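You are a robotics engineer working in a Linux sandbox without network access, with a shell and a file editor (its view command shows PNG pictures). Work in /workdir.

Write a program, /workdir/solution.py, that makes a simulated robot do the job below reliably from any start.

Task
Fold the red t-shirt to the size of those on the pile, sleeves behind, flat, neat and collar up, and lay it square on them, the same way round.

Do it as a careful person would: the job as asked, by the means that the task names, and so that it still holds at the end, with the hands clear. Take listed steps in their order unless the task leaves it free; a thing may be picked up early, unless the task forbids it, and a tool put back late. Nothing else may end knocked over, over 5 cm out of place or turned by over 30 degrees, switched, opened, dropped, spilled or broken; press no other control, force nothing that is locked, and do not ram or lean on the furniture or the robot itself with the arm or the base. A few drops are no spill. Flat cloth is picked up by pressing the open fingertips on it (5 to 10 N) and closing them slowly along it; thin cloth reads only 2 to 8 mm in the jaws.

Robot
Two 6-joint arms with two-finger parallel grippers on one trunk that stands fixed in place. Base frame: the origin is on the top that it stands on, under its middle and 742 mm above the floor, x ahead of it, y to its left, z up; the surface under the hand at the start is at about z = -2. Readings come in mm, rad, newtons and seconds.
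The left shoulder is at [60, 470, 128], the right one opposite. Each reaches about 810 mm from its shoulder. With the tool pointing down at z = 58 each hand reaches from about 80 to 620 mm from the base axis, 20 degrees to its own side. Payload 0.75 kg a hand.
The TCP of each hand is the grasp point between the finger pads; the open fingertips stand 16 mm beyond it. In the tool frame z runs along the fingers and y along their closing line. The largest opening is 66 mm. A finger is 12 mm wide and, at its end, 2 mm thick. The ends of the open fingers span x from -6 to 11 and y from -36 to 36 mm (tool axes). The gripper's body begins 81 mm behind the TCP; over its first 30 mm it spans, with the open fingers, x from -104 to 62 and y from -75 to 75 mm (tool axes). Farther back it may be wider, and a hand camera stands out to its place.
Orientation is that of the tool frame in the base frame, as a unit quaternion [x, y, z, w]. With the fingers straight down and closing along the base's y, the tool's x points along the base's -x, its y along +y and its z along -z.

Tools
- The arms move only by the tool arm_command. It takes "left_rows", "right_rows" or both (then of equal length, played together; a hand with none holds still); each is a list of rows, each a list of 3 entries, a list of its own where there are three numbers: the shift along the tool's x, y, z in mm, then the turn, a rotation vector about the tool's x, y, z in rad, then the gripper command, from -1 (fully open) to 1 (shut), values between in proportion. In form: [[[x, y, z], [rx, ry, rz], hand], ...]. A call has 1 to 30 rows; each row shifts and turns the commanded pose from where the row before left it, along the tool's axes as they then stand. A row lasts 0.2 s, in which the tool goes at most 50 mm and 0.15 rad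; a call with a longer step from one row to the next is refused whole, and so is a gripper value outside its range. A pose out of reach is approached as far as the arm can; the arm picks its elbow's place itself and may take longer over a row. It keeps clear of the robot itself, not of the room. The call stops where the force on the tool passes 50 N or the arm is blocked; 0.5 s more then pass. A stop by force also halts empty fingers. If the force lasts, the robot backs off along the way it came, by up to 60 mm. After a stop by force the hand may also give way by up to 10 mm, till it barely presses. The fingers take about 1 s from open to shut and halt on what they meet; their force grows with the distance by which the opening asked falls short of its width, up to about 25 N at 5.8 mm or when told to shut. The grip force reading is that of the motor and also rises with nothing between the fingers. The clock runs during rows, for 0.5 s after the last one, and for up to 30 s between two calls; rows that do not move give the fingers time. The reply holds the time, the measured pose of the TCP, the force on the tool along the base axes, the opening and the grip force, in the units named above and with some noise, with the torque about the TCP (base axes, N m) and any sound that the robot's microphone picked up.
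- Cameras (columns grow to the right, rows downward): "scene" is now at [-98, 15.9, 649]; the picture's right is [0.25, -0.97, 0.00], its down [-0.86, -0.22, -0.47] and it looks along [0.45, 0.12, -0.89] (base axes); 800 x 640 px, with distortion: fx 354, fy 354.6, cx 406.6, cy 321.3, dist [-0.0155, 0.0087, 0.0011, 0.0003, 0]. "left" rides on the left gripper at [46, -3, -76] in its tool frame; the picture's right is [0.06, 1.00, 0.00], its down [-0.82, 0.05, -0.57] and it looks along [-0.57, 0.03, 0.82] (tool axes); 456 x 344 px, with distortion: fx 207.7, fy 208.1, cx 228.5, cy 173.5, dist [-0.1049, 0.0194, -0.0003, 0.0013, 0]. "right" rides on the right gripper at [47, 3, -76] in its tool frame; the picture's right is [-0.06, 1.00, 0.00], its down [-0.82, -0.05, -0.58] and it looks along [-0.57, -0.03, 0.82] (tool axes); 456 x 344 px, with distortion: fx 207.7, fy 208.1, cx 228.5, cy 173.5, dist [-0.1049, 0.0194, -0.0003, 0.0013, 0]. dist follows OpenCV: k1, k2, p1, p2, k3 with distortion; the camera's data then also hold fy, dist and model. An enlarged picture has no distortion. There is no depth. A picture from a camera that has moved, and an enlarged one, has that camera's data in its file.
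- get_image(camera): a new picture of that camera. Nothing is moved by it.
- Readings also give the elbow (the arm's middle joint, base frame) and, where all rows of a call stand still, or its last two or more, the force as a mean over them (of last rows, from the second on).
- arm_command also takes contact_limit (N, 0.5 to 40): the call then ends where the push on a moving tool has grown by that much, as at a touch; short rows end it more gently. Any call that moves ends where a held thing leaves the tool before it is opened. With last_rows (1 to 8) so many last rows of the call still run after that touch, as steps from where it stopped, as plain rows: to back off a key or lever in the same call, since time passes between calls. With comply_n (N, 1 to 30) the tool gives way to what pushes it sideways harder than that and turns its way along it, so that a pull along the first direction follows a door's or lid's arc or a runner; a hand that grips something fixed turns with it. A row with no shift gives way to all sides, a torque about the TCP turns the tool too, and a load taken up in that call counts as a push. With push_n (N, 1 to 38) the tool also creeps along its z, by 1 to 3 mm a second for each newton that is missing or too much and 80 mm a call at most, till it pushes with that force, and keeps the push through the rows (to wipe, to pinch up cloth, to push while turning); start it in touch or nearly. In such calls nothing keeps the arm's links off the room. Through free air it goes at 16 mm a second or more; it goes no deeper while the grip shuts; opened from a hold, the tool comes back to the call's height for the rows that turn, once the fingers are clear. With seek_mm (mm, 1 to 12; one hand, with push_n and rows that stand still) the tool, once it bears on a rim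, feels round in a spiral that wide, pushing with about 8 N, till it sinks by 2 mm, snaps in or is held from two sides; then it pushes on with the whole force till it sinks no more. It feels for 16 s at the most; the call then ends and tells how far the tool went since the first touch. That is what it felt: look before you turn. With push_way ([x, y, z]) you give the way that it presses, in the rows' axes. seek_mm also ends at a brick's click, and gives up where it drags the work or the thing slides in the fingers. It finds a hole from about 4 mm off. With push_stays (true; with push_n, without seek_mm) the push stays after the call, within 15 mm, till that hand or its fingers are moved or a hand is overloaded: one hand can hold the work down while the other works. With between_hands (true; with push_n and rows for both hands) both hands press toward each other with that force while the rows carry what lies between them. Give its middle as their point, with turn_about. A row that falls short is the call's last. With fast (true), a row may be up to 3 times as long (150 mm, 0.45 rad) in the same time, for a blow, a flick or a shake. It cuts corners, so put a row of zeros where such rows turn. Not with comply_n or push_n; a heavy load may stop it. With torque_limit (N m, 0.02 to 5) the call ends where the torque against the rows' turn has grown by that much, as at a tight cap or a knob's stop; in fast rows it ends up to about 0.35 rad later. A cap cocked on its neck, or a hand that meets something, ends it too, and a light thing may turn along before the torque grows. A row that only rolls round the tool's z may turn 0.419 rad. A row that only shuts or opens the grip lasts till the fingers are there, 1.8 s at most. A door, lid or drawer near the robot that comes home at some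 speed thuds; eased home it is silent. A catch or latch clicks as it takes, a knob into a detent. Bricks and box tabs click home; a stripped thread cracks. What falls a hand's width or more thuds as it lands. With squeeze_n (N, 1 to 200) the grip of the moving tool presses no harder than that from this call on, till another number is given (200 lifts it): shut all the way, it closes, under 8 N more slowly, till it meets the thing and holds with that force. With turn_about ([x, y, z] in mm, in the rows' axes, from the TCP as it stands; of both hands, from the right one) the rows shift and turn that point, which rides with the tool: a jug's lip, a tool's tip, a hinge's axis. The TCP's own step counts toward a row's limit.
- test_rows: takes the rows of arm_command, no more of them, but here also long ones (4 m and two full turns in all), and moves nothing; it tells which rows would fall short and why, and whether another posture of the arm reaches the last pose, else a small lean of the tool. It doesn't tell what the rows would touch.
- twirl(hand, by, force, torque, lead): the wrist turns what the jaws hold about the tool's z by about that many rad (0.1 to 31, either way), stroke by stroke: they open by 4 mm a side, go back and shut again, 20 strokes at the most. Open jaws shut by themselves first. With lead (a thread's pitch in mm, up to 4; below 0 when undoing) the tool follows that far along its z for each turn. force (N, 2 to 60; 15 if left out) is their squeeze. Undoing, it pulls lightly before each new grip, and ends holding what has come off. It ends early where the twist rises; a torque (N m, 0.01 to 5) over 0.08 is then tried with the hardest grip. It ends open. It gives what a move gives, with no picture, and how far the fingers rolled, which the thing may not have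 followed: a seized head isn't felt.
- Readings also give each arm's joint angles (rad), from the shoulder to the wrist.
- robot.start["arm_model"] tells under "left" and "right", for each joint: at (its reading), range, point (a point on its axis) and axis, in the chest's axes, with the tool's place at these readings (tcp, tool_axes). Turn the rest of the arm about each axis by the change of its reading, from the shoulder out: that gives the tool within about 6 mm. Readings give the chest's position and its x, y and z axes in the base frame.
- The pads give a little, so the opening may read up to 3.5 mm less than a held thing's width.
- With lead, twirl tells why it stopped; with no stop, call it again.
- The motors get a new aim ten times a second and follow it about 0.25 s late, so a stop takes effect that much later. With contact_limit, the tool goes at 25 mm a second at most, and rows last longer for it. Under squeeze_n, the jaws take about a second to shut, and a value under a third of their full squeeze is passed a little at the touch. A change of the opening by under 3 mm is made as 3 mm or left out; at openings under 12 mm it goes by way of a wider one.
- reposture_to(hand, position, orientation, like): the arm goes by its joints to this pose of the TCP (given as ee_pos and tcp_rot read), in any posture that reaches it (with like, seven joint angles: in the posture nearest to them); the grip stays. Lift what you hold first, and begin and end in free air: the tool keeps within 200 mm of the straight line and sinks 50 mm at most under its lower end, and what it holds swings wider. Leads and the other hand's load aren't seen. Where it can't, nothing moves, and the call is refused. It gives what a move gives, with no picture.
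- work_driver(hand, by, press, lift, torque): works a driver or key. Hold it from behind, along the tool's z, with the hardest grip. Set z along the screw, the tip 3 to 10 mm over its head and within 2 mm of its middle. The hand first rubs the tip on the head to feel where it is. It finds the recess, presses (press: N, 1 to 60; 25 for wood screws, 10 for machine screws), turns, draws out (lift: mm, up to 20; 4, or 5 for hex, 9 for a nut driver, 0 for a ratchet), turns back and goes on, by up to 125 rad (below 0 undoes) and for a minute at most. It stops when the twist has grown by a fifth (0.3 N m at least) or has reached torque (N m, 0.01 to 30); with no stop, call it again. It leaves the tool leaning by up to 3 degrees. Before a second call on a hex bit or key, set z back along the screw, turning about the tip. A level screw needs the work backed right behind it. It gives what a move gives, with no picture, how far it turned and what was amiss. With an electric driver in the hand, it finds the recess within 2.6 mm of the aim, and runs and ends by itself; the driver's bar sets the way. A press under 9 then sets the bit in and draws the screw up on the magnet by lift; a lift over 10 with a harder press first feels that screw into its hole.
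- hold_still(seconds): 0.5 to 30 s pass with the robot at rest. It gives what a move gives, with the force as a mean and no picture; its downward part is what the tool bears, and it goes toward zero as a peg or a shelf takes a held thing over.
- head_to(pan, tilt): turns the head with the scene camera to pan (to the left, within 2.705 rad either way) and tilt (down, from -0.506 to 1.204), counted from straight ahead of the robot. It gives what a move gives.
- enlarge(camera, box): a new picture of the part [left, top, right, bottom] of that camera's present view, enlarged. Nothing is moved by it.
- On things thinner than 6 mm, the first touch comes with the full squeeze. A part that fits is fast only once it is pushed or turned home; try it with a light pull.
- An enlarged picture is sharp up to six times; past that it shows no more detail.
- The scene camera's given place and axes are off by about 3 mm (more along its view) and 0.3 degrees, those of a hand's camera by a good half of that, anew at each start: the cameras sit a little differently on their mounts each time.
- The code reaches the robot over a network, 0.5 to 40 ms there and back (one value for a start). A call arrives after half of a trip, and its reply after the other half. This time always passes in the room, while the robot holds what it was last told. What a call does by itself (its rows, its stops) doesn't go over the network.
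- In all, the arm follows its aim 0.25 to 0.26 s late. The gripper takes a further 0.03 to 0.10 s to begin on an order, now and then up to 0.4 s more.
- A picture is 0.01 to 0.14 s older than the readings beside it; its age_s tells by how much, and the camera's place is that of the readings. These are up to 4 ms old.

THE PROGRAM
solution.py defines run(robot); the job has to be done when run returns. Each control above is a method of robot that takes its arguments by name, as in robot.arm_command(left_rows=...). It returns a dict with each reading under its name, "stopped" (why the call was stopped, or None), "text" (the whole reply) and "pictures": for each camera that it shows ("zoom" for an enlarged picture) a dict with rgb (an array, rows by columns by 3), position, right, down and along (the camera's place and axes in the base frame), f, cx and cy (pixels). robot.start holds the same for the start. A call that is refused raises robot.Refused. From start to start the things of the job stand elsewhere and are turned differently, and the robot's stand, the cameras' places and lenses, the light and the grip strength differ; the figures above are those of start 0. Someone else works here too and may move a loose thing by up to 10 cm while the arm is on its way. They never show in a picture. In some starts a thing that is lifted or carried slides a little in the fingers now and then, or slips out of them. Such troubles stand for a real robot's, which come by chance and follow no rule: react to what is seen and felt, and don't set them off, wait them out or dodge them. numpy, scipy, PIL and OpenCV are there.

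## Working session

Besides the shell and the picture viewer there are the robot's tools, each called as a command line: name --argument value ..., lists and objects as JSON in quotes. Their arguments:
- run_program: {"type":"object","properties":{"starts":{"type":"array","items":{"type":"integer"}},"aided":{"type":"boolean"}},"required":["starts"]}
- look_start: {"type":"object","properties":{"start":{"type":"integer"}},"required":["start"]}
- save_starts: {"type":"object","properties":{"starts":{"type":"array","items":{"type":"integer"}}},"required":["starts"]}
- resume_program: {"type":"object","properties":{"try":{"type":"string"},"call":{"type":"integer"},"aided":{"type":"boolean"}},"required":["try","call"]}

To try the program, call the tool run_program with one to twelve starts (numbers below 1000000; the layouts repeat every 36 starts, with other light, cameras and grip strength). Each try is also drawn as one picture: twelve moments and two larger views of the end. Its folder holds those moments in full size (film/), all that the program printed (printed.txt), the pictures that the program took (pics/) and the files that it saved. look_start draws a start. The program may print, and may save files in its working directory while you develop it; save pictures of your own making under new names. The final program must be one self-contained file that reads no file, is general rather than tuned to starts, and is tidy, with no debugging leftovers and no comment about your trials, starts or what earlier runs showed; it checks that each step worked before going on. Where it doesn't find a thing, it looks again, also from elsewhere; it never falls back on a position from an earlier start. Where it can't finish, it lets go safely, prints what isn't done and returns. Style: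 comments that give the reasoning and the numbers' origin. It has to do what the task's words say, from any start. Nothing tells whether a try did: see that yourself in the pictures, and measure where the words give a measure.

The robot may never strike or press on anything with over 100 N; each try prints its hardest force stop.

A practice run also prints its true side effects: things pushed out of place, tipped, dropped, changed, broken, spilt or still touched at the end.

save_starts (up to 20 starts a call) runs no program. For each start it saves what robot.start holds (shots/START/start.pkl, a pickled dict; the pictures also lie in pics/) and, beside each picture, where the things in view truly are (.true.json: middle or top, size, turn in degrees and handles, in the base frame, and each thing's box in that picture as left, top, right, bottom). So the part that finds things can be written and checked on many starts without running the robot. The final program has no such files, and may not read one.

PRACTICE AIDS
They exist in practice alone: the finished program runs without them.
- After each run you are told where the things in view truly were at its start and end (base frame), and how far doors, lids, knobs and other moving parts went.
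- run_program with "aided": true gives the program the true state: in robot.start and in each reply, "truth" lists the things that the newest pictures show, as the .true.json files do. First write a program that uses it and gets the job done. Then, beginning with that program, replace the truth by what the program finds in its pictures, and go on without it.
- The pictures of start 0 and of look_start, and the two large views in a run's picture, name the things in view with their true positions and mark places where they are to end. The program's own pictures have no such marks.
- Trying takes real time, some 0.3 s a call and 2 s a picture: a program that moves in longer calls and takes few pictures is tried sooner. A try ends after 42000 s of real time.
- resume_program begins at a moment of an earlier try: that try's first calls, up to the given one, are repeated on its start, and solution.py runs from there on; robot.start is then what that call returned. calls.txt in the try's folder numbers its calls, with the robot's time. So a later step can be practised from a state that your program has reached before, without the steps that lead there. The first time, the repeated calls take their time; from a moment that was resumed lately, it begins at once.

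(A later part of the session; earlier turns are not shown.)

```bash
cd /workdir && cat src/c_arms.py
```

```text
# ------------------------------------------------------------------ poses of the hands

def leaning(lean):
    """The rotation that swings downward fingertips toward `lean`, by its length."""
    return Rotation.from_rotvec([lean.imag, -lean.real, 0]).as_matrix()


def orientation(facing, lean=0j):
    """Fingers down, the tool's -x along `facing`; then leaning."""
    return leaning(lean) @ [[-facing.real, -facing.imag, 0], [-facing.imag, facing.real, 0], [0, 0, -1]]


class Pose(namedtuple("Pose", "place z rot opening")):
    """Where the fingertips are, how the tool is turned and how far it is open."""

    def moved(self, by=0, up=0, **changes):
        return self._replace(place=self.place + by, z=self.z + up, **changes)

    def point(self, in_tool):
        return xyz(self.place, self.z) + np.asarray(in_tool) @ self.rot.T

    @property
    def facing(self):
        return unit(complex(self.rot[1, 1] - self.rot[0, 0], -self.rot[1, 0] - self.rot[0, 1]))

    @property
    def lowest(self):
        """The height of the lowest corner of the fingertips, which span x from -6 to 11."""
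        return self.point([(x, y * self.opening / 2, 0) for x in (-6, 11) for y in (-1, 1)])[:, 2].min()

    @property
    def lean(self):
        return np.arccos(np.clip(-self.rot[2, 2], -1, 1))


def joints(hand, pose):
    """Heading, upper arm from upright, elbow from straight, forearm's twist, wrist's bend and tool's roll."""
    x, y, z = pose.point((0, 0, -WRIST_TO_TIP)) - xyz(SHOULDER[hand], SHOULDER_Z)
    span = np.clip(np.linalg.norm((x, y, z)), 10, UPPER_ARM + FOREARM)
    elbow = np.arccos((span ** 2 - UPPER_ARM ** 2 - FOREARM ** 2) / (2 * UPPER_ARM * FOREARM))
    heading, upper = np.arctan2(y, x), np.arctan2(np.hypot(x, y), z) - np.angle(UPPER_ARM + FOREARM * turn(elbow))
    tool = Rotation.from_euler("ZY", (heading, upper + elbow)).as_matrix().T @ pose.rot
    sideways = tool[0] + 1j * tool[1]
    twist = np.angle(sideways[2] ** 2) / 2
    sideways /= turn(twist)
    return np.array([heading, upper, elbow, twist, np.arctan2(sideways[2].real, tool[2, 2]),
                     np.arctan2(*sideways[:2].imag)])


def pose_of(hand, angles, opening):
    heading, upper, elbow = angles[:3]
    wrist = (UPPER_ARM + FOREARM * turn(elbow)) * turn(upper)      # up + i * outward
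    rot = (Rotation.from_euler("ZY", (heading, upper + elbow)) * Rotation.from_euler("ZYZ", angles[3:])).as_matrix()
    x, y, z = WRIST_TO_TIP * rot[:, 2]
    return Pose(SHOULDER[hand] + wrist.imag * turn(heading) + complex(x, y), SHOULDER_Z + wrist.real + z, rot, opening)


def reachable(hand, pose):
    angles = joints(hand, pose)
    return np.all((JOINT_RANGES[:, 0] < angles) & (angles < JOINT_RANGES[:, 1]))


def clear_of_wall(pose):
    return pose.point(BODY)[:, 0].max() < FAR_LIMIT - 30


def has_room(hand, pose):
    """Whether the forearm and the gripper's body keep clear of the mast, the arm's own base and the wall."""
    body = pose.point(BODY)[:, :2] @ (1, 1j)
    forearm = SHOULDER[hand] + np.linspace(0.5, 1, 11) * (body[-1] - SHOULDER[hand])
    return (abs(pose.place - MAST) > 120 and np.abs(np.r_[body, forearm] - MAST).min() > 85
            and np.abs(body - SHOULDER[hand]).min() > 143 and clear_of_wall(pose))


def carrying(hand, place, z, facing, opening=0, lean=0j):
    """The pose at a place. If the reach asks for that, it leans away from the shoulder, and at last falls a little short."""
    away = unit(place - SHOULDER[hand])
    for short, kept in product((0, 10, 20, 35), lean * np.array([1, 0.6, 0.3, 0])):
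        for more in np.arange(0, 1.55 - abs(kept), 0.05):
            pose = Pose(place - short * away, z, orientation(facing, kept + more * away), opening)
            if reachable(hand, pose) and clear_of_wall(pose):
                return pose
    raise Failed(f"the {hand} hand does not reach far enough")


def nearest_reachable(hand, pose):
    """The pose with the fingers swung as little as the reach asks. The wrist stays bent down, so it need not flip."""
    swings = sorted(grid(-1.4 - 1.4j, 0.5 + 0.5j, 0.1).ravel(), key=abs)
    for short, swing in product((0, 15, 35), swings):
        swung = pose.moved(short * unit(SHOULDER[hand] - pose.place), rot=pose.rot @ leaning(swing))
        twist, bend = joints(hand, swung)[3:5]
        if abs(twist) < 1.35 and bend * np.cos(twist) > 0.25 and reachable(hand, swung) and has_room(hand, swung):
            return swung
    raise Failed(f"the {hand} hand does not reach far enough")


def apart(poses):
    left, right = (pose.point(BODY) for pose in poses)
    return np.linalg.norm(left[:, None] - right, axis=2).min() > 90


def carrying_both(places, heights, facings, tilt=0j):
    """Poses for the left and the right hand side by side, their bodies leaning apart as far as they must."""
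    inward = unit(places[1] - places[0])
    for lean in np.arange(0, 1.3, 0.1):
        poses = [carrying(hand, place, z, facing, 0, tilt + lean * inward * SIDE[hand])
                 for hand, place, z, facing in zip(HANDS, places, heights, facings)]
        if apart(poses):
            return poses
    raise Failed("the hands would meet")


def withdrawn(hand, pose, distance):
    """The pose drawn back along the fingers, or more steeply if there is no room behind them."""
    x, y, z = -distance * pose.rot[:, 2]
    lean = pose.lean * unit(complex(*pose.rot[:2, 2]))
    for part in (1, 0.5, 0):
        back = carrying(hand, pose.place + part * complex(x, y), pose.z + max(z, distance / 2), pose.facing,
                        pose.opening, lean)
        if has_room(hand, back):
            break
    return back


def looking(hand, pose):
    """The pose from which the hand's camera has the place of `pose` and its surroundings in clear view."""
    back = withdrawn(hand, pose.moved(opening=FULL_OPENING), 125)
    aside = back.moved(-35 * pose.facing)
    return aside if reachable(hand, aside) and has_room(hand, aside) else back


# A pinch on the cloth's edge: one finger on the cloth and one, `outward` of it, on the table, so that
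# all layers come between them. `slack` is how far the closing line may be turned from `outward`.
# The hand faces to the side of `facing`, or else away from its shoulder. On thick cloth the inner finger
# would hold the outer one off the table, and the lowest layers would pass under it: so the hand is tilted
# by `dip`, outer finger down, and goes inward by `scoop` as it shuts.
Grip = namedtuple("Grip", "place outward opening slack facing dip scoop", defaults=[None, 0, 0])


def pinching(hand, grip):
    """(cost, pose) for each way to make a pinch. For reach, the hand leans about the closing line."""
    away = grip.facing or grip.place - SHOULDER[hand]
    ways = []
    for twist, lean in product(np.linspace(-1, 1, 7) * grip.slack, np.arange(0, 1.01, 0.05)):
        facing = 1j * grip.outward * turn(twist)
        facing *= 1 if dot(facing, away) > 0 else -1
        # The fingers' ends span x from -6 to 11; leaning, they bear on the corner at 11.
        bearing = 2.5 + 6 * min(1, lean / 0.3)
        rot = orientation(facing, lean * facing)
        rot = rot @ Rotation.from_rotvec([grip.dip * np.sign(dot(1j * facing, grip.outward)), 0, 0]).as_matrix()
        pose = Pose(grip.place + bearing * facing, TABLE_Z, rot, grip.opening)
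        if has_room(hand, pose) and reachable(hand, pose) and reachable(hand, pose.moved(up=45)):
            ways.append((lean + 0.7 * abs(twist), pose))
    return ways


def plan_pinch(grips):
    """The most upright poses for one or two pinches that keep the hands apart, or None."""
    ways = product(*(pinching(hand, grip) for hand, grip in grips.items()))
    for way in sorted(ways, key=lambda way: sum(cost ** 2 for cost, _ in way)):
        poses = [pose for _, pose in way]
        if len(poses) == 1 or apart(poses):
            return dict(zip(grips, poses))
    return None


# ------------------------------------------------------------------ moving

class Arms:
    """Turns way points into rows. Rows count from the commanded pose, so that is kept here as `aim`."""

    def __init__(self, robot):
        self.robot = robot
        self.readings = robot.hold_still(seconds=0.5)
        self.aim = {hand: self.read(hand) for hand in HANDS}

    def read(self, hand):
        rot = Rotation.from_quat(self.readings[hand + "_tcp_rot"]).as_matrix()
        x, y, z = np.array(self.readings[hand + "_ee_pos"]) + TCP_TO_TIP * rot[:, 2]
        return Pose(complex(x, y), z, rot, min(self.readings[hand + "_opening"], FULL_OPENING))

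    def holds(self, hand):
        """Empty jaws read 0; one ply of the shirt reads about 1 mm."""
        return self.aim[hand].opening == 0 and self.read(hand).opening > 0.6

    def move(self, ways, step=46, **options):
        """Go through each hand's list of poses, both hands in step. Returns the hand that touched, if any."""
        tracks = {hand: [self.aim[hand]] for hand in ways}
        legs = list(zip(*ways.values()))
        for goals, stride in zip(legs, np.broadcast_to(step, len(legs))):
            starts = [track[-1] for track in tracks.values()]
            turns = [Rotation.from_matrix(a.rot.T @ b.rot).as_rotvec() for a, b in zip(starts, goals)]
            longest = max(np.hypot(abs(b.place - a.place), b.z - a.z) for a, b in zip(starts, goals))
            count = int(np.ceil(max(1, longest / stride, np.linalg.norm(turns, axis=1).max() / 0.147)))
            for track, a, b, spin in zip(tracks.values(), starts, goals, turns):
                track += [Pose(a.place + part * (b.place - a.place), a.z + part * (b.z - a.z),
                               a.rot @ Rotation.from_rotvec(part * spin).as_matrix(), b.opening)
                          for part in np.arange(1, count + 1) / count]
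        for first in range(0, len(next(iter(tracks.values()))) - 1, 30):
            touched = self.play({hand: track[first:first + 31] for hand, track in tracks.items()}, options)
            if touched:
                return touched
        return None

    def play(self, tracks, options):
        rows = {hand + "_rows": [self.row(a, b) for a, b in zip(track, track[1:])] for hand, track in tracks.items()}
        try:
            self.readings = self.robot.arm_command(**rows, **options)
        except self.robot.Refused as refusal:
            raise Failed(f"a move was refused: {refusal}") from None
        stopped = self.readings["stopped"] or ""
        touch = re.search(r"\((\w+) hand\).*as much as was asked", stopped)
        short = re.search(r"\w+ hand out of reach.*(would meet|short by \d\d)", self.readings["text"])
        for hand, track in tracks.items():
            self.aim[hand] = track[-1]
            if stopped or short:
                self.settle(hand)
        if short or stopped and not touch:
            raise Failed(stopped or short[0])
        return touch[1] if touch else None

    def settle(self, hand):
        """Count on from where the hand has really got to."""
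        self.aim[hand] = self.read(hand)._replace(opening=self.aim[hand].opening)

    @staticmethod
    def row(a, b):
        tcp = (0, 0, -TCP_TO_TIP)
        return [(a.rot.T @ (b.point(tcp) - a.point(tcp))).tolist(),
                Rotation.from_matrix(a.rot.T @ b.rot).as_rotvec().tolist(),
                float(np.clip(1 - 2 * b.opening / FULL_OPENING, -1, 1))]

    def swing(self, hand, goal):
        """Way points on which all joints turn evenly, so that none meets its end; raised where they would dip."""
        start, parts, way = self.aim[hand], np.linspace(0, 1, 5)[1:-1], []
        for part in parts:
            angles = (1 - part) * joints(hand, start) + part * joints(hand, goal)
            pose, lowest = pose_of(hand, angles, goal.opening), start.z + part * (goal.z - start.z)
            while (pose.z < lowest or not clear_of_wall(pose)) and angles[1] > JOINT_RANGES[1, 0]:
                angles[1] -= 0.02
                pose = pose_of(hand, angles, goal.opening)
            way.append(pose)
        return way + [goal]

    def approach(self, poses, distance=75):
        """Bring the empty hands to poses over the table, from `distance` behind them."""
        self.move({hand: self.swing(hand, withdrawn(hand, goal, distance)) + [goal] for hand, goal in poses.items()})

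    def touch_down(self, hands, surface=TABLE_Z):
        """Lower the hands till they touch. Joint friction also sets off the stop, so high ones don't count."""
        hands = list(hands)
        for _ in range(10):
            touched = self.move({hand: [self.aim[hand]._replace(z=surface - 20)] for hand in hands},
                                step=5, contact_limit=5)
            if touched and self.read(touched).lowest < surface + 14:
                hands.remove(touched)
            if not hands:
                return
            if not touched:
                break
        raise Failed("the fingers did not find the table")

    def pressed(self, hand):
        """The aim that makes a touching hand press with 5 to 10 N.

        The soft arm gives with the square of its reach, and a little outward too.
        """
        out = self.aim[hand].place - SHOULDER[hand]
        depth = 2.5 + 1.1 * (abs(out) / 200) ** 2
        return self.aim[hand].moved(-0.4 * depth * unit(out))._replace(z=self.read(hand).z - depth)

    def shut(self, shifts):
        """Shut the fingers while the hands shift, and wait till they are there: the cloth reads 8 mm at most."""
        ways = {hand: [self.aim[hand].moved(shift, opening=0)] * 2 for hand, shift in shifts.items()}
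        if any(shifts.values()):    # in steps, so that the hands keep up with the fingers
            for hand, shift in shifts.items():
                ways[hand][:0] = [self.aim[hand].moved(part * shift, opening=opening) for part, opening
                                  in zip(np.linspace(0.2, 1, 7), np.linspace(self.aim[hand].opening, 15, 7))]
        self.move(ways, squeeze_n=24)
        for _ in range(3):
            if max(self.read(hand).opening for hand in shifts) > 8:
                self.readings = self.robot.hold_still(seconds=0.5)
```

```bash
cd /workdir && sed -n 1,370p src/d_job.py
```

```text
# ------------------------------------------------------------------ room on the table

FAR_LIMIT = 615             # the room's wall may stand just beyond this x
ROBOT_FEET = np.concatenate([grid(-50 - 50j, 50 + 50j, 10).ravel(),         # the camera's mast
                             grid(-100 + 360j, 170 + 600j, 10).ravel(),     # the arms' base plates
                             grid(-100 - 600j, 170 - 360j, 10).ravel()])


# The shirt is laid on the pile by both hands. Here both reach all of the pile, each from a good side.
BERTH = Frame(275 - 230j, turn(-0.5))
WORKPLACE = Frame(225 + 200j, turn(-0.8))
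MID_TABLE = 330 + 90j


def crowding(obstacles, places, margin=25):
    """How badly `places` come within `margin` of the obstacles (a cKDTree)."""
    gap = obstacles.query(xy(places), distance_upper_bound=margin)[0]
    return np.sum((1 - np.minimum(gap, margin) / margin) ** 2)


def choose_workplace(obstacles):
    """Where to lay the halved shirt: the frame in the middle of its fold, pointing to its collar.

    It lies aslant, left of the pile's berth, so that the right hand still reaches its left shoulder.
    """
    shape = mirrored(np.array([-30 + 190j, 115 + 230j, 215 + 160j]), 10)

    def cost(frame):
        return (30 * crowding(obstacles, frame.at(shape), 20) + abs(frame.origin - WORKPLACE.origin)
                + 200 * abs(np.angle(frame.axis / WORKPLACE.axis)))

    return min((Frame(WORKPLACE.origin + shift, WORKPLACE.axis * turn(angle))
                for shift in grid(-30 - 40j, 30 + 0j, 10).ravel() for angle in (-0.1, 0, 0.1)), key=cost)


def choose_bed(obstacles):
    """Where to lay the shirt out flat: the frame in the middle of its hem, pointing to its collar."""
    shape = mirrored(np.array([-20 + 190j, 40 + 190j, 60 + 160j, 250 + 160j, 330 + 215j, 430 + 150j]), 10)

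    def cost(frame):
        return (30 * crowding(obstacles, frame.at(shape), 30) + 0.5 * abs(frame.origin - (140 + 120j))
                + 100 * abs(np.angle(frame.axis) + 0.1))

    beds = [Frame(origin, turn(angle)) for origin in grid(140 + 60j, 160 + 180j, 10).ravel()
            for angle in np.arange(-0.3, 0.11, 0.1)]
    return min((bed for bed in beds if abs(bed.at(-155j) - MAST) > 135), key=cost)


def choose_landing(obstacles, span):
    """Where to end a lay of the half-open shirt: the frame between two hands `span` apart."""
    shape = mirrored(np.array([35 + 1j * (span / 2 + 45), -50 + 1j * (span / 2 + 45), -130 + 180j, -320 + 165j]), 10)

    def cost(frame):
        return (30 * crowding(obstacles, frame.at(shape), 30) + abs(frame.origin.real - 520)
                + 0.3 * abs(frame.origin.imag - 120) + 150 * abs(np.angle(frame.axis)))

    return min((Frame(origin, turn(angle)) for origin in grid(440 - 40j, 530 + 200j, 10).ravel()
                for angle in np.arange(-0.3, 0.31, 0.1)), key=cost)


# ------------------------------------------------------------------ sliding the pile

FRICTION_RADIUS = 76        # the mean distance of the pile's underside from its middle


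def near(frame, goal, distance, angle):
    return abs(frame.origin - goal.origin) < distance and abs(np.angle(frame.axis / goal.axis)) < angle


class Push:
    """Pushes that take a box from one frame to another along an arc. The frames may hold arrays.

    The box stays against both fingertips if the line of its friction on the table passes between them.
    """

    def __init__(self, box, start, goal):
        self.box, self.start = box, start
        self.angle = np.angle(goal.axis / start.axis)
        self.way = start.own(goal.origin) * turn(-self.angle / 2) / np.sinc(self.angle / 2 / np.pi) + 1e-6
        self.inward = turn(np.round(np.angle(self.way) * 2 / np.pi) * np.pi / 2)
        corner = complex(box.length, box.width) / 2 / self.inward
        self.depth, breadth = np.abs(corner.real), np.abs(corner.imag)
        slant = np.angle(self.way / self.inward)
        line = -FRICTION_RADIUS ** 2 * self.angle / dot(self.way, self.inward) - self.depth * np.tan(slant)
        self.offset = np.clip(line, 52 - breadth, breadth - 52)        # both fingers well within the side
        travel = np.abs(self.way + 1j * self.angle * self.inward * (1j * self.offset - self.depth))
        self.cost = np.where((np.abs(slant) < 0.6) & (np.abs(line) < breadth - 35),
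                             150 + travel + 400 * slant ** 2 + 0.02 * line ** 2, np.inf)

    def poses(self, obstacles, leans):
        """The right hand's way, or None if something is in it. The hand leans, so that only its tips touch."""
        parts = np.linspace(0, 1, 7)
        frames = [Frame(self.start.at(part * self.way * np.sinc(angle / 2 / np.pi) * turn(angle / 2)),
                        self.start.axis * turn(angle)) for part, angle in zip(parts, parts * self.angle)]
        # The tips come down 30 mm from the pile, which gives by about 12 mm before it slides.
        stations = [(frames[0], 30)] + [(frame, -12) for frame in frames] + [(frames[-1], 20)]
        tips = np.array([frame.at(self.inward * complex(-self.depth - gap, self.offset)) for frame, gap in stations])
        ways = np.array([frame.axis * self.inward for frame, _ in stations])
        met = [crowding(obstacles, self.box._replace(frame=frame).filled(), 10) for frame in frames[::2]]
        if max(met) > met[0] or crowding(obstacles, np.r_[tips + 36j * ways, tips - 36j * ways], 15):
            return None
        for lean, facing in product(leans, (1, -1)):
            poses = [Pose(tip, TABLE_Z, orientation(facing * way, lean * way), FULL_OPENING)
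                     for tip, way in zip(tips, ways)]
            if all(reachable("right", pose) and has_room("right", pose) for pose in poses):
                wrist_flips = np.abs(np.diff([joints("right", pose) for pose in poses], axis=0)).max() > 1
                if not wrist_flips:
                    return poses
        return None


def plan_slide(box, goal, leeway, obstacles):
    """The hand's way for the first of the one or two pushes that take a box to `goal`, or None."""
    shifts, angles = np.array(list(product(np.r_[0, leeway * turn(np.arange(6) * np.pi / 3)], (-0.1, 0, 0.1)))).T
    ends = Frame(goal.origin + shifts, goal.axis * turn(angles.real))
    amiss = 2 * np.abs(shifts) + 200 * np.abs(angles)
    places = (box.frame.origin + goal.origin) / 2 + grid(-160 - 160j, 160 + 160j, 20).ravel()
    axes = box.frame.axis * (goal.axis / box.frame.axis) ** np.linspace(0, 1, 5)
    stops = Frame(*np.array([*zip(*ends), *product(places, axes)]).T)
    onward = Push(box, Frame(stops.origin[:, None], stops.axis[:, None]), ends).cost
    np.fill_diagonal(onward, 0)     # the first stops are the ends themselves
    onward += amiss
    costs = Push(box, box.frame, stops).cost + onward.min(axis=1)
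    for leans, i in product([(0.55, 0.45, 0.35), (0.2, 0.1)], np.argsort(costs)[:np.isfinite(costs).sum()]):
        k = onward[i].argmin()
        stop, end = Frame(stops.origin[i], stops.axis[i]), Frame(ends.origin[k], ends.axis[k])
        poses = Push(box, box.frame, stop).poses(obstacles, leans)
        if poses and (i == k or Push(box, stop, end).poses(obstacles, leans)):
            return poses
    return None


# ------------------------------------------------------------------ the job

GAZES = [(0.15, 0.95), (-0.35, 0.95), (0.6, 0.95), (0.0, 1.2)]      # the first takes in the whole top
STRETCH = 15
INWARD = 0.75
HANG_Z = 470                # the shirt, 430 long, hangs free from here
MOST_LAYS, MOST_STACKINGS, MOST_ATTEMPTS = 10, 4, 5


def zigzag(width):
    """(across the pile, above it, tilt of the hands) for laying the hanging halved shirt on it.

    Going right and down, the hands lay the right sleeve and side on the pile. Where they turn back, the right
    fold forms. Going left they lay the front over it, and the short left side is drawn under as it meets the pile.
    """
    return [(115, 370, 0), (-width / 2 - 10, width - 42, 0.7), (-33, 55, 0.7), (45, 36, 0.7), (width / 2 - 10, 24, 0.7)]


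class Job:
    def __init__(self, robot):
        self.robot = robot
        self.arms = Arms(robot)
        self.gaze = None
        self.pile = None        # where the pile was last known to be
        self.top = None         # the red shirt's box, while it lies on the pile and hides it
        self.home = None        # where the pile stood before it was slid
        self.floor = TABLE_Z    # the table's height as last felt
        self.obstacles = self.taken = cKDTree(xy(ROBOT_FEET))
        self.tried = []         # where the hands last laid the hanging shirt down, or failed to get hold of it

    # ---- looking

    def picture(self, camera):
        return Picture(self.robot.get_image(camera=camera)["pictures"][camera])

    def close_up(self, overview, places, height):
        pixels = overview.pixels(xyz(places, TABLE_Z + height))
        size = overview.red.shape[::-1]
        box = np.r_[np.maximum(pixels.min(axis=0) - 20, 0), np.minimum(pixels.max(axis=0) + 20, size)]
        return Picture(self.robot.enlarge(camera="scene", box=box.astype(int).tolist())["pictures"]["zoom"])

    def search(self, name, find):
        """Look round till `find` finds its thing in a picture. Returns both."""
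        for gaze in GAZES:
            if gaze != self.gaze:
                self.robot.head_to(pan=gaze[0], tilt=gaze[1])
                self.gaze = gaze
            picture = self.picture("scene")
            found = find(picture)
            if found is not None:
                return picture, found
        raise Failed(f"{name} is nowhere to be seen")

    def see_shirt(self, height=3):
        """The shirt's outline, taking its edge to lie `height` above the table, and the picture it is from."""
        overview, rough = self.search("the red t-shirt", lambda picture: picture.shirt(height))
        picture = self.close_up(overview, rough.points, height)
        return picture.shirt(height) or rough, picture

    def see_pile(self, turned=1):
        """Under the red shirt the pile is followed by that; `turned` is about how far it has been turned since."""
        if self.top:
            before = self.top.frame
            self.top = fit_box(self.see_shirt(PACKET_HEIGHT)[0], before.axis * turned)
            self.pile = self.pile._replace(frame=self.top.frame.carry(before.relative(self.pile.frame)))
        else:
            about = self.pile and self.pile.frame.axis * turned
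            overview, rough = self.search("the pile", lambda picture: find_pile(picture, about))
            self.pile = find_pile(self.close_up(overview, rough.filled(30), PILE_HEIGHT), about) or rough
        return self.pile

    def survey(self):
        """Note what stands on the table, or is to stand there."""
        picture, pile = self.search("the pile", find_pile)
        self.obstacles = cKDTree(xy(np.r_[pile.filled(12), find_tub(picture), ROBOT_FEET]))
        self.taken = cKDTree(np.r_[self.obstacles.data, xy(pile._replace(frame=BERTH).filled(12))])

    def park(self, hands=HANDS, aside=470):
        """Take the hands out of the camera's view of the table."""
        ways = {}
        for hand in hands:
            now, place = self.arms.aim[hand], complex(250, SIDE[hand] * aside)
            facing = turn(-np.clip(joints(hand, now)[5], -EASY_ROLL, EASY_ROLL))
            ways[hand] = self.arms.swing(hand, carrying(hand, place, 230, facing, now.opening))
        self.arms.move(ways)
        for hand in hands:
            self.arms.settle(hand)

    # ---- pinching

    def view(self, hand):
        return self.picture(hand), self.arms.read(hand)

    def pinch(self, grips, outline):
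        """Pinch the shirt's edge with one hand or both. Returns where the fingers have closed, as the scene camera sees it."""
        arms, poses, self.tried = self.arms, plan_pinch(grips), []
        if poses is None:
            raise Failed("the shirt's edge is out of reach")
        arms.approach({hand: looking(hand, pose) for hand, pose in poses.items()}, 0)
        views = {hand: self.view(hand) for hand in grips}
        shifts = {hand: hand_error([views[hand]], outline, grip.place) for hand, grip in grips.items()}
        if None in shifts.values():
            raise Failed("the shirt no longer lies as it was seen")
        empty = list(grips)
        for deeper in (0, 4, 8):
            goals = {hand: poses[hand].moved(shifts[hand] - deeper * grips[hand].outward, 20 + outline.height,
                                             opening=grips[hand].opening + 2 * deeper) for hand in empty}
            arms.move({hand: [goal] for hand, goal in goals.items()})
            arms.touch_down(empty)
            arms.move({hand: [arms.pressed(hand).moved(up=-deeper / 3)] for hand in empty})
            self.correct({hand: goal.place - shifts[hand] for hand, goal in goals.items()}, grips, outline, views, shifts)
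            arms.shut({hand: -grips[hand].scoop * grips[hand].outward for hand in empty})
            empty = [hand for hand in empty if not arms.holds(hand)]
            if not empty:
                return {hand: arms.read(hand).place - shifts[hand] for hand in grips}
            arms.move({hand: [goals[hand].moved(opening=0), goals[hand]] for hand in empty})
        self.tried = [grip.place for grip in grips.values()]
        raise Failed("the fingers did not get hold of the cloth")

    def correct(self, wanted, grips, outline, views, shifts):
        """With the fingertips down their height is certain: look again, and set them down anew if they are off."""
        arms = self.arms
        for _ in range(2):
            ways = {}
            for hand, place in wanted.items():
                now, aim = arms.read(hand), arms.aim[hand]
                floor = now.lowest - (not grips[hand].dip) * outline.height / 3
                shift = hand_error([views[hand], self.view(hand)], outline, grips[hand].place, floor)
                shifts[hand] = shifts[hand] if shift is None else shift
                error = place + shifts[hand] - now.place
                own = error / grips[hand].outward
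                if abs(own.real) > 4 or abs(own.imag) > 6:
                    lifted = aim._replace(z=now.z + 20 + outline.height)
                    ways[hand] = [lifted, lifted.moved(error), aim.moved(error)]
            if not ways:
                return
            arms.move(ways, step=[46, 10, 14])
            wanted = {hand: wanted[hand] for hand in ways}

    def release(self, hands, wipe=None, opening=26):
        """Open, stroke the pinched edge flat in the direction `wipe`, and draw back."""
        ways = {}
        for hand in hands:
            opened = self.arms.aim[hand].moved(opening=opening)
            wiped = opened.moved(wipe[hand] if wipe else 0)
            ways[hand] = [opened, wiped, withdrawn(hand, wiped, 80)]
        self.arms.move(ways, step=[20, 14, 40])

    def let_go(self):
        """After a mishap: lay what is still held on the table, trailing it so that it stays spread; clear the hands."""
        arms = self.arms
        holding = [hand for hand in HANDS if arms.holds(hand) and arms.read(hand).z > TABLE_Z + 25]
        others = [hand for hand in HANDS if hand not in holding]
        if others:
            self.release(others, opening=36)
            self.park(others)
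        if holding:
            held = {hand: arms.aim[hand] for hand in holding}
            middle = np.mean([pose.place for pose in held.values()])
            end = choose_landing(self.obstacles, 300)
            stations = ((middle, 250), (end.at(-250), HANG_Z), (end.at(-290), 340), (end.at(-20), TABLE_Z + 30))
            arms.move({hand: [easy_pose(hand, pose.place - middle + place, z, pose.facing) for place, z in stations]
                       for hand, pose in held.items()})
            self.release(holding, opening=36)
            self.park(holding)

    def recover(self):
        """Let go with care; if that fails too, just open the hands and raise them."""
        for steps in ([self.let_go], [lambda: self.release(HANDS, opening=50), self.park], [self.park]):
            try:
                for step in steps:
                    step()
                return
            except Failed as trouble:
                print(f"While letting go: {trouble}.")

    # ---- spreading the shirt out

    def spread(self):
        """Lift the shirt and lay it down till it lies flat and face up, hem toward the robot.

        Hanging it by the cuffs brings out the hem, and hanging it by the hem the rest, so these take turns.
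        """
        by_hem = False
        for count in range(MOST_LAYS):
            outline, picture = self.see_shirt()
            chest = find_chest(outline, picture)
            if find_flat(outline, chest, 10 + count):
                return
            self.survey()
            corners = find_hem_corners(outline, chest)
            grips = corners and share_out([corner_grip(corner, 7) for corner in corners])
            in_vain = grips and by_hem and self.just_tried(corners)
            face_down = not chest and outline.area > 0.85 * FLAT_AREA
            by_hem = grips and plan_pinch(grips) and (face_down or not in_vain)
            try:
                if not by_hem:
                    self.lay_by_corners(picture.shirt(7) or outline, chest)
                elif in_vain:
                    self.turn_over(grips, outline)
                else:
                    self.lay_by_hem(grips, outline)
            except Failed as trouble:
                print(f"Trying again: {trouble}.")
                self.let_go()
        raise Failed("the shirt would not lie flat")

    def just_tried(self, corners):
        return self.tried and all(np.abs(np.array(self.tried) - corner[0]).min() < 70 for corner in corners)

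    def lay_by_corners(self, outline, chest):
        """Hanging from both cuffs, the shirt falls open. They lie to either side of the chest; where
        that doesn't show, two corners far apart are mostly cuffs or hem corners, and bring out the others."""
        def worth(pair):
            (a, _, bend_a), (b, _, bend_b) = pair
            if self.just_tried(pair):
                return 0
            if chest:
                return abs(chest.own(a).imag - chest.own(b).imag) + 0.4 * sum(min(chest.own(c).real, 0) for c in (a, b))
            return abs(a - b) + 40 * (min(bend_a, 1.6) + min(bend_b, 1.6))

        def free(grips):
            outer_fingers = np.array([grip.place + 20 * grip.outward for grip in grips.values()])
            return not crowding(self.obstacles, outer_fingers, 12) and plan_pinch(grips)

        choices = [share_out([corner_grip(corner) for corner in pair])
                   for pair in sorted(combinations(outline.corners(), 2), key=worth, reverse=True)]
        astray = MID_TABLE - outline.points.mean()
        if not any(map(free, choices[:1])) and abs(astray) > 100:
            leading = sorted(outline.corners(), key=lambda corner: -dot(corner[0], unit(astray)) - 30 * corner[2])
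            for corner, hand in product(leading, HANDS):
                if free({hand: corner_grip(corner)}):
                    return self.drag(hand, corner_grip(corner), outline, 110 * unit(astray))
        grips = next(filter(free, choices), None)
        if grips is None:
            raise Failed("no two corners of the shirt are in reach")
```

```bash
cd /workdir && sed -n 370,720p src/d_job.py
```

```text
            raise Failed("no two corners of the shirt are in reach")
        self.pinch(grips, outline)
        hanger = self.hang(choose_landing(self.obstacles, 400), 470)
        hanger.lay(choose_landing(self.obstacles, hanger.span))
        self.tried = hanger.places()
        self.release(HANDS, opening=36)
        self.park()

    def drag(self, hand, grip, outline, by):
        """Draw the shirt over the table by one corner."""
        self.pinch({hand: grip}, outline)
        now = self.arms.aim[hand]
        self.arms.move({hand: [carrying(hand, now.place + shift, TABLE_Z + 30, now.facing) for shift in (0, by)]}, step=30)
        self.release([hand], opening=40)
        self.park([hand])

    def lay_by_hem(self, grips, outline):
        """Hanging from its hem corners the shirt is a plain sheet, and is laid down as one."""
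        self.pinch(grips, outline)
        bed = choose_bed(self.taken)
        hanger = self.hang(bed, 2 * HEM.imag - 10)
        hanger.go([(bed.along(ahead), z) for ahead, z in ((435, HANG_Z), (430, 425), (210, 195), (10, TABLE_Z + 10))])
        self.tried = hanger.places()
        self.release(HANDS, wipe={hand: bed.ahead * (-8 + 8j * SIDE[hand]) for hand in HANDS}, opening=32)
        self.park()

    def turn_over(self, grips, outline):
        """The shirt lies face down. Turn it by over a quarter, so that each hand can take the other hem corner."""
        self.pinch(grips, outline)
        hanger, end = Hanger(self.arms, EASY_ROLL), Frame(MID_TABLE - 20 - 80j, turn(1.8))
        hanger.lift(Frame(end.at(100), turn(0.6)))
        hanger.go([(Frame(end.at(100), turn(1.2)), 380), (end.along(80), 100), (end, TABLE_Z + 12)])
        left, right = hanger.places()
        self.release(HANDS, opening=32)
        self.park()
        outline = self.see_shirt()[0]
        self.lay_by_hem({hand: corner_grip(min(outline.corners(), key=lambda corner: abs(corner[0] - place)))
                         for hand, place in zip(HANDS, (right, left))}, outline)

    def hang(self, end, widest):
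        """Lift the pinched shirt clear of the table and draw its top edge straight."""
        hanger = Hanger(self.arms, EASY_ROLL)
        above = Frame(270 + 1j * end.origin.imag, 1)
        hanger.lift(above)
        for _ in range(5):
            slack = self.slack()
            if slack < 4 or hanger.span >= widest:
                break
            hanger.span = min(hanger.span + min(slack, 110), widest)
            hanger.go([(above, HANG_Z)], step=25)
        return hanger

    def slack(self):
        """How much longer the sagging top edge of the hanging shirt is than the way between the hands."""
        left, right = (self.arms.read(hand) for hand in HANDS)
        span, parts, drops = abs(right.place - left.place), np.linspace(0.15, 0.85, 15), np.arange(0, 220, 3)
        picture = self.picture("scene")
        places = left.place + parts * (right.place - left.place)
        cloth = picture.sample(picture.red | picture.yellow, places[:, None], (left.z + right.z) / 2 - TABLE_Z - drops)
        sag = drops[cloth.argmax(axis=1)]
        return np.sort(np.hypot(parts * span, sag) + np.hypot((1 - parts) * span, sag))[-2] - span

    # ---- folding

    def halve(self):
        """Lift the shirt at its sides, half way up, and lay it down toward the robot: the hem goes under the collar."""
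        outline, picture = self.see_shirt()
        waist = find_flat(outline, find_chest(outline, picture), 25)
        if waist is None:
            raise Failed("the shirt no longer lies flat")
        grips = {}
        for hand in HANDS:
            across = 1j * SIDE[hand] * waist.ahead
            grips[hand] = Grip(outline.edge(waist.origin + HEM.imag * across, across) - 5 * across, across, 30, 0.2,
                               waist.ahead)
        self.pinch(grips, outline)
        goal = choose_workplace(self.taken)
        hanger = Hanger(self.arms, FULL_ROLL)
        hanger.go([(hanger.start, 150)], step=35)
        hanger.span = max(hanger.span, 2 * HEM.imag - 36)
        hanger.go([(hanger.start, 280), (goal.along(320), 280)], step=35)
        # Going forward while still high drags the lower half straight, before the upper one comes down on it.
        hanger.go([(goal.along(ahead), TABLE_Z + z) for ahead, z in ((315, 205), (190, 190), (120, 90), (0, 10))], step=35)
        self.release(HANDS, wipe={hand: 10j * SIDE[hand] * goal.ahead for hand in HANDS}, opening=30)
        self.park()
        return goal

    def lift_halved(self, laid):
        """Lift the halved shirt by both ends of the line of its left side fold, with all its layers.
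        Returns the hanger, and how far the shirt's middle is from the hanger's, toward the cross fold."""
        outline, picture = self.see_shirt(6)
        half = find_halved(outline, picture, laid)
        if half is None or half.hem is None or not -20 < (half.hem - half.shoulder).real < 36:
            raise Failed("the hem did not come to lie at the shoulders")
        ahead = half.frame.ahead
        inner, outer = sorted((half.shoulder, half.hem), key=np.real)
        opening = min(44 + 1.5 * abs(outer - inner), FULL_OPENING)
        fold = outline.edge(half.frame.at(1j * (CREASE - 6)), -ahead)
        place = outer + 10 - opening / 2
        held = self.pinch({"left": Grip(fold + 4 * ahead, -ahead, 34, 0.2, -1j * ahead, 0.12, 6),
                           "right": Grip(half.frame.at(place), ahead, opening, 0.2, 1j * ahead, 7 / opening,
                                         1.15 * (place - inner + 19).real)}, outline)
        self.floor = self.arms.read("left").lowest - 4      # the pinched cloth is under the fingertips
        hanger = Tenter(self.arms, FULL_ROLL)
        hanger.span += STRETCH
        hanger.go([(hanger.start.along(-back), z, 0, inward)
                   for back, z, inward in ((5, 45, 0.6), (30, 120, 1), (110, 260, 1), (170, 395, 1))], step=35)
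        return hanger, half.frame.own((held["left"] + held["right"]) / 2).real - half.collar.real / 2

    def stack(self, hanger, middle, strictness):
        """Lay the hanging shirt on the pile with both sides under it. Measure it before letting go,
        and if it is off, lift it again and lay it with that allowed for."""
        # The cross fold opens as it hangs, which draws the lower part of the shirt toward that end.
        aim, width = Frame(middle + 14, turn(0.03)), 182
        for count in range(MOST_STACKINGS):
            pile = self.see_pile()
            if not near(pile.frame, BERTH, 45, 0.4):
                fault = "the pile has been moved"
                break
            frame = pile.frame.carry(aim)
            self.cross_pile(hanger, frame, zigzag(width), 30)
            box, aside, faults = judge_packet(*self.see_shirt(PACKET_HEIGHT), pile, hanger.places())
            fault = max(faults, key=faults.get)
            if faults[fault] < strictness + 0.07 * count:
                self.top = box
                self.release(HANDS, wipe={hand: -14 * SIDE[hand] * frame.ahead for hand in HANDS}, opening=18)
                self.park(aside=560)
                return
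            self.cross_pile(hanger, frame, [(20, 120, 0.5), (0, 240, 0.2), (70, 370, 0), (270, 370, 0)], 46)
            if faults["its length is wrong"] > 1.2 or faults[fault] > 2.5:
                break       # a layer is not in the pinch and hangs out
            # Part of each error is chance, so only most of it is made up for.
            error = pile.frame.relative(box.frame)
            aim = Frame(0.7 * error.origin, error.axis ** 0.7).relative(aim)
            wanted = np.clip(box.width - aside, pile.width, pile.width + 12)    # centres the collar
            width = np.clip(width + 0.7 * (wanted - box.width), 155, 205)
        hanger.go([(hanger.start.along(-back), TABLE_Z + z) for back, z in ((230, 330), (130, 190), (0, 15))])
        self.release(HANDS, opening=36)
        raise Failed(f"the shirt would not lie neatly: {fault}")

    def cross_pile(self, hanger, frame, stations, step):
        for across, height, tilt in stations:
            hanger.go([(frame.carry(Frame(1j * across, 1j)), self.floor + PILE_HEIGHT + height, -tilt)], step)
            hanger.make_up_for_sag()

    def pat(self):
        """Press the folds down with the open fingertips, so that they don't stand hollow."""
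        frame, z = self.top.frame, self.floor + PILE_HEIGHT
        spots = frame.at(np.array([85 + 50j, 10 + 45j, -65 + 45j, -70 - 45j, 10 - 45j, 85 - 25j]))
        way = [carrying("right", spot, z + up, frame.ahead, 40) for spot in spots for up in (65, 10, 10, 65)]
        self.arms.approach({"right": way[0]})
        self.arms.move({"right": way}, step=35)
        self.park(["right"], 560)

    def inspect(self, strictness):
        """With the hands clear, check the shirt on the pile against the task's measures."""
        self.top, _, faults = judge_packet(*self.see_shirt(PACKET_HEIGHT), self.pile)
        fault = max(faults, key=faults.get)
        if faults[fault] > strictness:
            raise Failed(f"the shirt is on the pile, but {fault}")

    def take_off(self):
        """If the shirt lies on the pile, pinch it on top, near the collar's end, and lay it on the table again."""
        arms, outline, spots = self.arms, self.see_shirt(PACKET_HEIGHT)[0], self.pile.filled(-25)
        spots = spots[outline.covers(spots) & (outline.distance(spots) > 30)]
        if len(spots):
            spot = spots[np.abs(spots - self.pile.frame.at(45)).argmin()]
            facing = unit(spot - SHOULDER["right"])
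            arms.approach({"right": carrying("right", spot, TABLE_Z + PACKET_HEIGHT + 40, facing, 44)})
            arms.touch_down(["right"], TABLE_Z + PILE_HEIGHT + 6)
            arms.shut({"right": 0})
            if not arms.holds("right"):
                raise Failed("the shirt lies badly on the pile and the fingers did not get hold of it")
            self.top = None
            self.let_go()
        self.top = None

    # ---- sliding the pile

    def slide_pile(self, goal):
        """Push the pile to `goal`, looking after each push. Tells whether it has come near enough."""
        pile = self.see_pile()
        for count in range(6):
            if near(pile.frame, goal, 20 + 3 * count, 0.18):        # short pushes only dent the soft pile
                break
            in_way = ROBOT_FEET if self.top else np.r_[ROBOT_FEET, self.see_shirt()[0].filled()]
            poses = plan_slide(pile, goal, 12, cKDTree(xy(in_way)))
            if poses is None:
                break
            self.arms.move({"right": self.arms.swing("right", withdrawn("right", poses[0], 155))})
            turned = 1
            if self.pile_unmoved():
                self.home = self.home or pile.frame
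                self.shove(poses)
                turned = poses[-1].facing / poses[0].facing
            self.park(["right"], 600)
            pile = self.see_pile(turned)
        return near(pile.frame, goal, 36, 0.3)

    def pile_unmoved(self):
        """Whether none of the pile's top shows beside where it was last seen."""
        picture, box = self.picture("scene"), self.top or self.pile
        around = box.filled(120)
        around = around[box.beyond(around).max(axis=1) > 22]
        colour, height = (picture.red, PACKET_HEIGHT) if self.top else (picture.green, PILE_HEIGHT - 10)
        return picture.sample(colour, around, height).sum() < 12

    def shove(self, poses):
        """Push with the right hand's open fingertips, just clear of the table, along `poses`."""
        arms = self.arms
        arms.move({"right": [poses[0].moved(up=25)]})
        try:
            arms.touch_down(["right"])
            z = np.clip(arms.read("right").z, TABLE_Z + 2, TABLE_Z + 9) + 6
        except Failed:
            z = TABLE_Z + 10        # over the table's edge; its height is known well enough without
        way = [pose._replace(z=z) for pose in poses]
        arms.move({"right": [arms.aim["right"]._replace(z=z)] + way[1:]}, step=20)
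        arms.move({"right": [withdrawn("right", way[-1], 150)]})

    def return_pile(self):
        if self.home and not self.slide_pile(self.home):
            raise Failed("the pile is not back in its place")

    # ---- all of it

    def attempt(self, strictness):
        self.park(aside=600)
        if self.pile:
            self.take_off()
        at_berth = self.slide_pile(BERTH)       # at first the crumpled shirt may be in the way
        self.spread()
        if not (at_berth and self.pile_unmoved() or self.slide_pile(BERTH)):
            raise Failed("the pile cannot be brought within reach of both hands")
        self.survey()
        self.stack(*self.lift_halved(self.halve()), strictness)
        self.pat()
        self.inspect(max(1, strictness + 0.2))


def corner_grip(corner, bite=10):
    place, outward = corner[:2]
    return Grip(place - bite * outward, outward, 18 + 2 * bite, 0.7)


def share_out(grips):
    """Of two grips, the one farther left goes to the left hand."""
    return dict(zip(HANDS, sorted(grips, key=lambda grip: -grip.place.imag)))


def easy_pose(hand, place, z, facing):
    """The carrying pose that comes as near to `facing` as it can with little roll of the wrist."""
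    away = unit(place - SHOULDER[hand])
    return carrying(hand, place, z, away * turn(np.clip(np.angle(facing / away), -EASY_ROLL, EASY_ROLL)))


class Hanger:
    """Both hands carrying the cloth as one rigid bar. They turn with it, till their wrists have rolled by `most_roll`."""

    def __init__(self, arms, most_roll):
        self.arms, self.most_roll = arms, most_roll
        left, right = self.places()
        self.span = abs(left - right)
        self.start = Frame((left + right) / 2, -1j * unit(left - right))
        self.pinched = dict(arms.aim)
        self.sag = dict.fromkeys(HANDS, 0)

    def places(self):
        return [self.arms.read(hand).place for hand in HANDS]

    def place(self, hand, frame):
        return frame.at(0.5j * SIDE[hand] * self.span)

    def facing(self, hand, frame):
        pinched = self.pinched[hand]
        before, away = (unit(place - SHOULDER[hand]) for place in (pinched.place, self.place(hand, frame)))
        roll = np.angle([pinched.facing / before, frame.axis / self.start.axis, before / away]).sum()
        return away * turn(np.clip(roll, -self.most_roll, self.most_roll))

    def poses(self, frame, z, tilt=0):
        return carrying_both([self.place(hand, frame) for hand in HANDS], [z + self.sag[hand] for hand in HANDS],
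                             [self.facing(hand, frame) for hand in HANDS], tilt * frame.axis)

    def make_up_for_sag(self):
        """Aim as much higher as the soft arms now hang below their aim."""
        self.sag = {hand: self.arms.aim[hand].z - self.arms.read(hand).z for hand in HANDS}

    def go(self, stations, step=46):
        poses = [self.poses(*station) for station in stations]
        self.arms.move(dict(zip(HANDS, zip(*poses))), step=step)
        if not all(self.arms.holds(hand) for hand in HANDS):
            raise Failed("the cloth slipped out of the fingers")

    def lift(self, above):
        """Straight up at first, so that nothing is dragged; then up to the full height."""
        slackened = Frame(self.start.origin, 0.95 * self.start.axis)
        half_way = Frame((self.start.origin + above.origin) / 2, unit(self.start.axis + above.axis))
        self.go([(slackened, 130), (half_way, 320), (above, HANG_Z)])

    def lay(self, end):
        """Go forward a little faster than down: the cloth then lays itself out under the hands."""
        run = next(back for back in range(470, -1, -10)
                   if all(self.place(hand, end.along(-back)).real > 85
                          and abs(self.place(hand, end.along(-back)) - SHOULDER[hand]) > 145 for hand in HANDS))
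        self.go([(Frame(end.at(-part * run), end.axis), 10 + part * 385) for part in np.linspace(1, 0, 7)])


class Tenter(Hanger):
    """Both hands holding the ends of a crease taut.

    A pinch from above turns the cloth's edge up. So the hands lean toward each other, which unbends it.
    """

    def poses(self, frame, z, tilt=0, inward=1):
        turned = Rotation.from_rotvec([0, 0, np.angle(frame.axis / self.start.axis)]).as_matrix()
        return [nearest_reachable(hand, Pose(
            self.place(hand, frame), z + self.sag[hand],
            leaning(tilt * frame.axis) @ leaning(-1j * SIDE[hand] * inward * INWARD * frame.axis) @ turned @ self.pinched[hand].rot,
            0)) for hand in HANDS]


def run(robot):
    job = Job(robot)

    def carry_out(step, *arguments):
        """Returns what went wrong, if anything; the hands are then emptied and taken clear."""
        try:
            return step(*arguments)
        except Failed as trouble:
            job.recover()
            return trouble

    for count in range(MOST_ATTEMPTS):
        # At first only a lay well within the measures will do, as the camera is a few millimetres unsure.
        trouble = carry_out(job.attempt, 0.68 + 0.07 * count)
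        if not trouble:
            break
        print(f"Attempt {count + 1} failed: {trouble}.")
    undone = [trouble, carry_out(job.return_pile) and carry_out(job.return_pile)]
    if not any(undone):
        undone.append(carry_out(job.inspect, 1.2))
    for trouble in filter(None, undone):
        print(f"Not done: {trouble}.")
    if not any(undone):
        print("The red t-shirt lies folded on the pile.")
```

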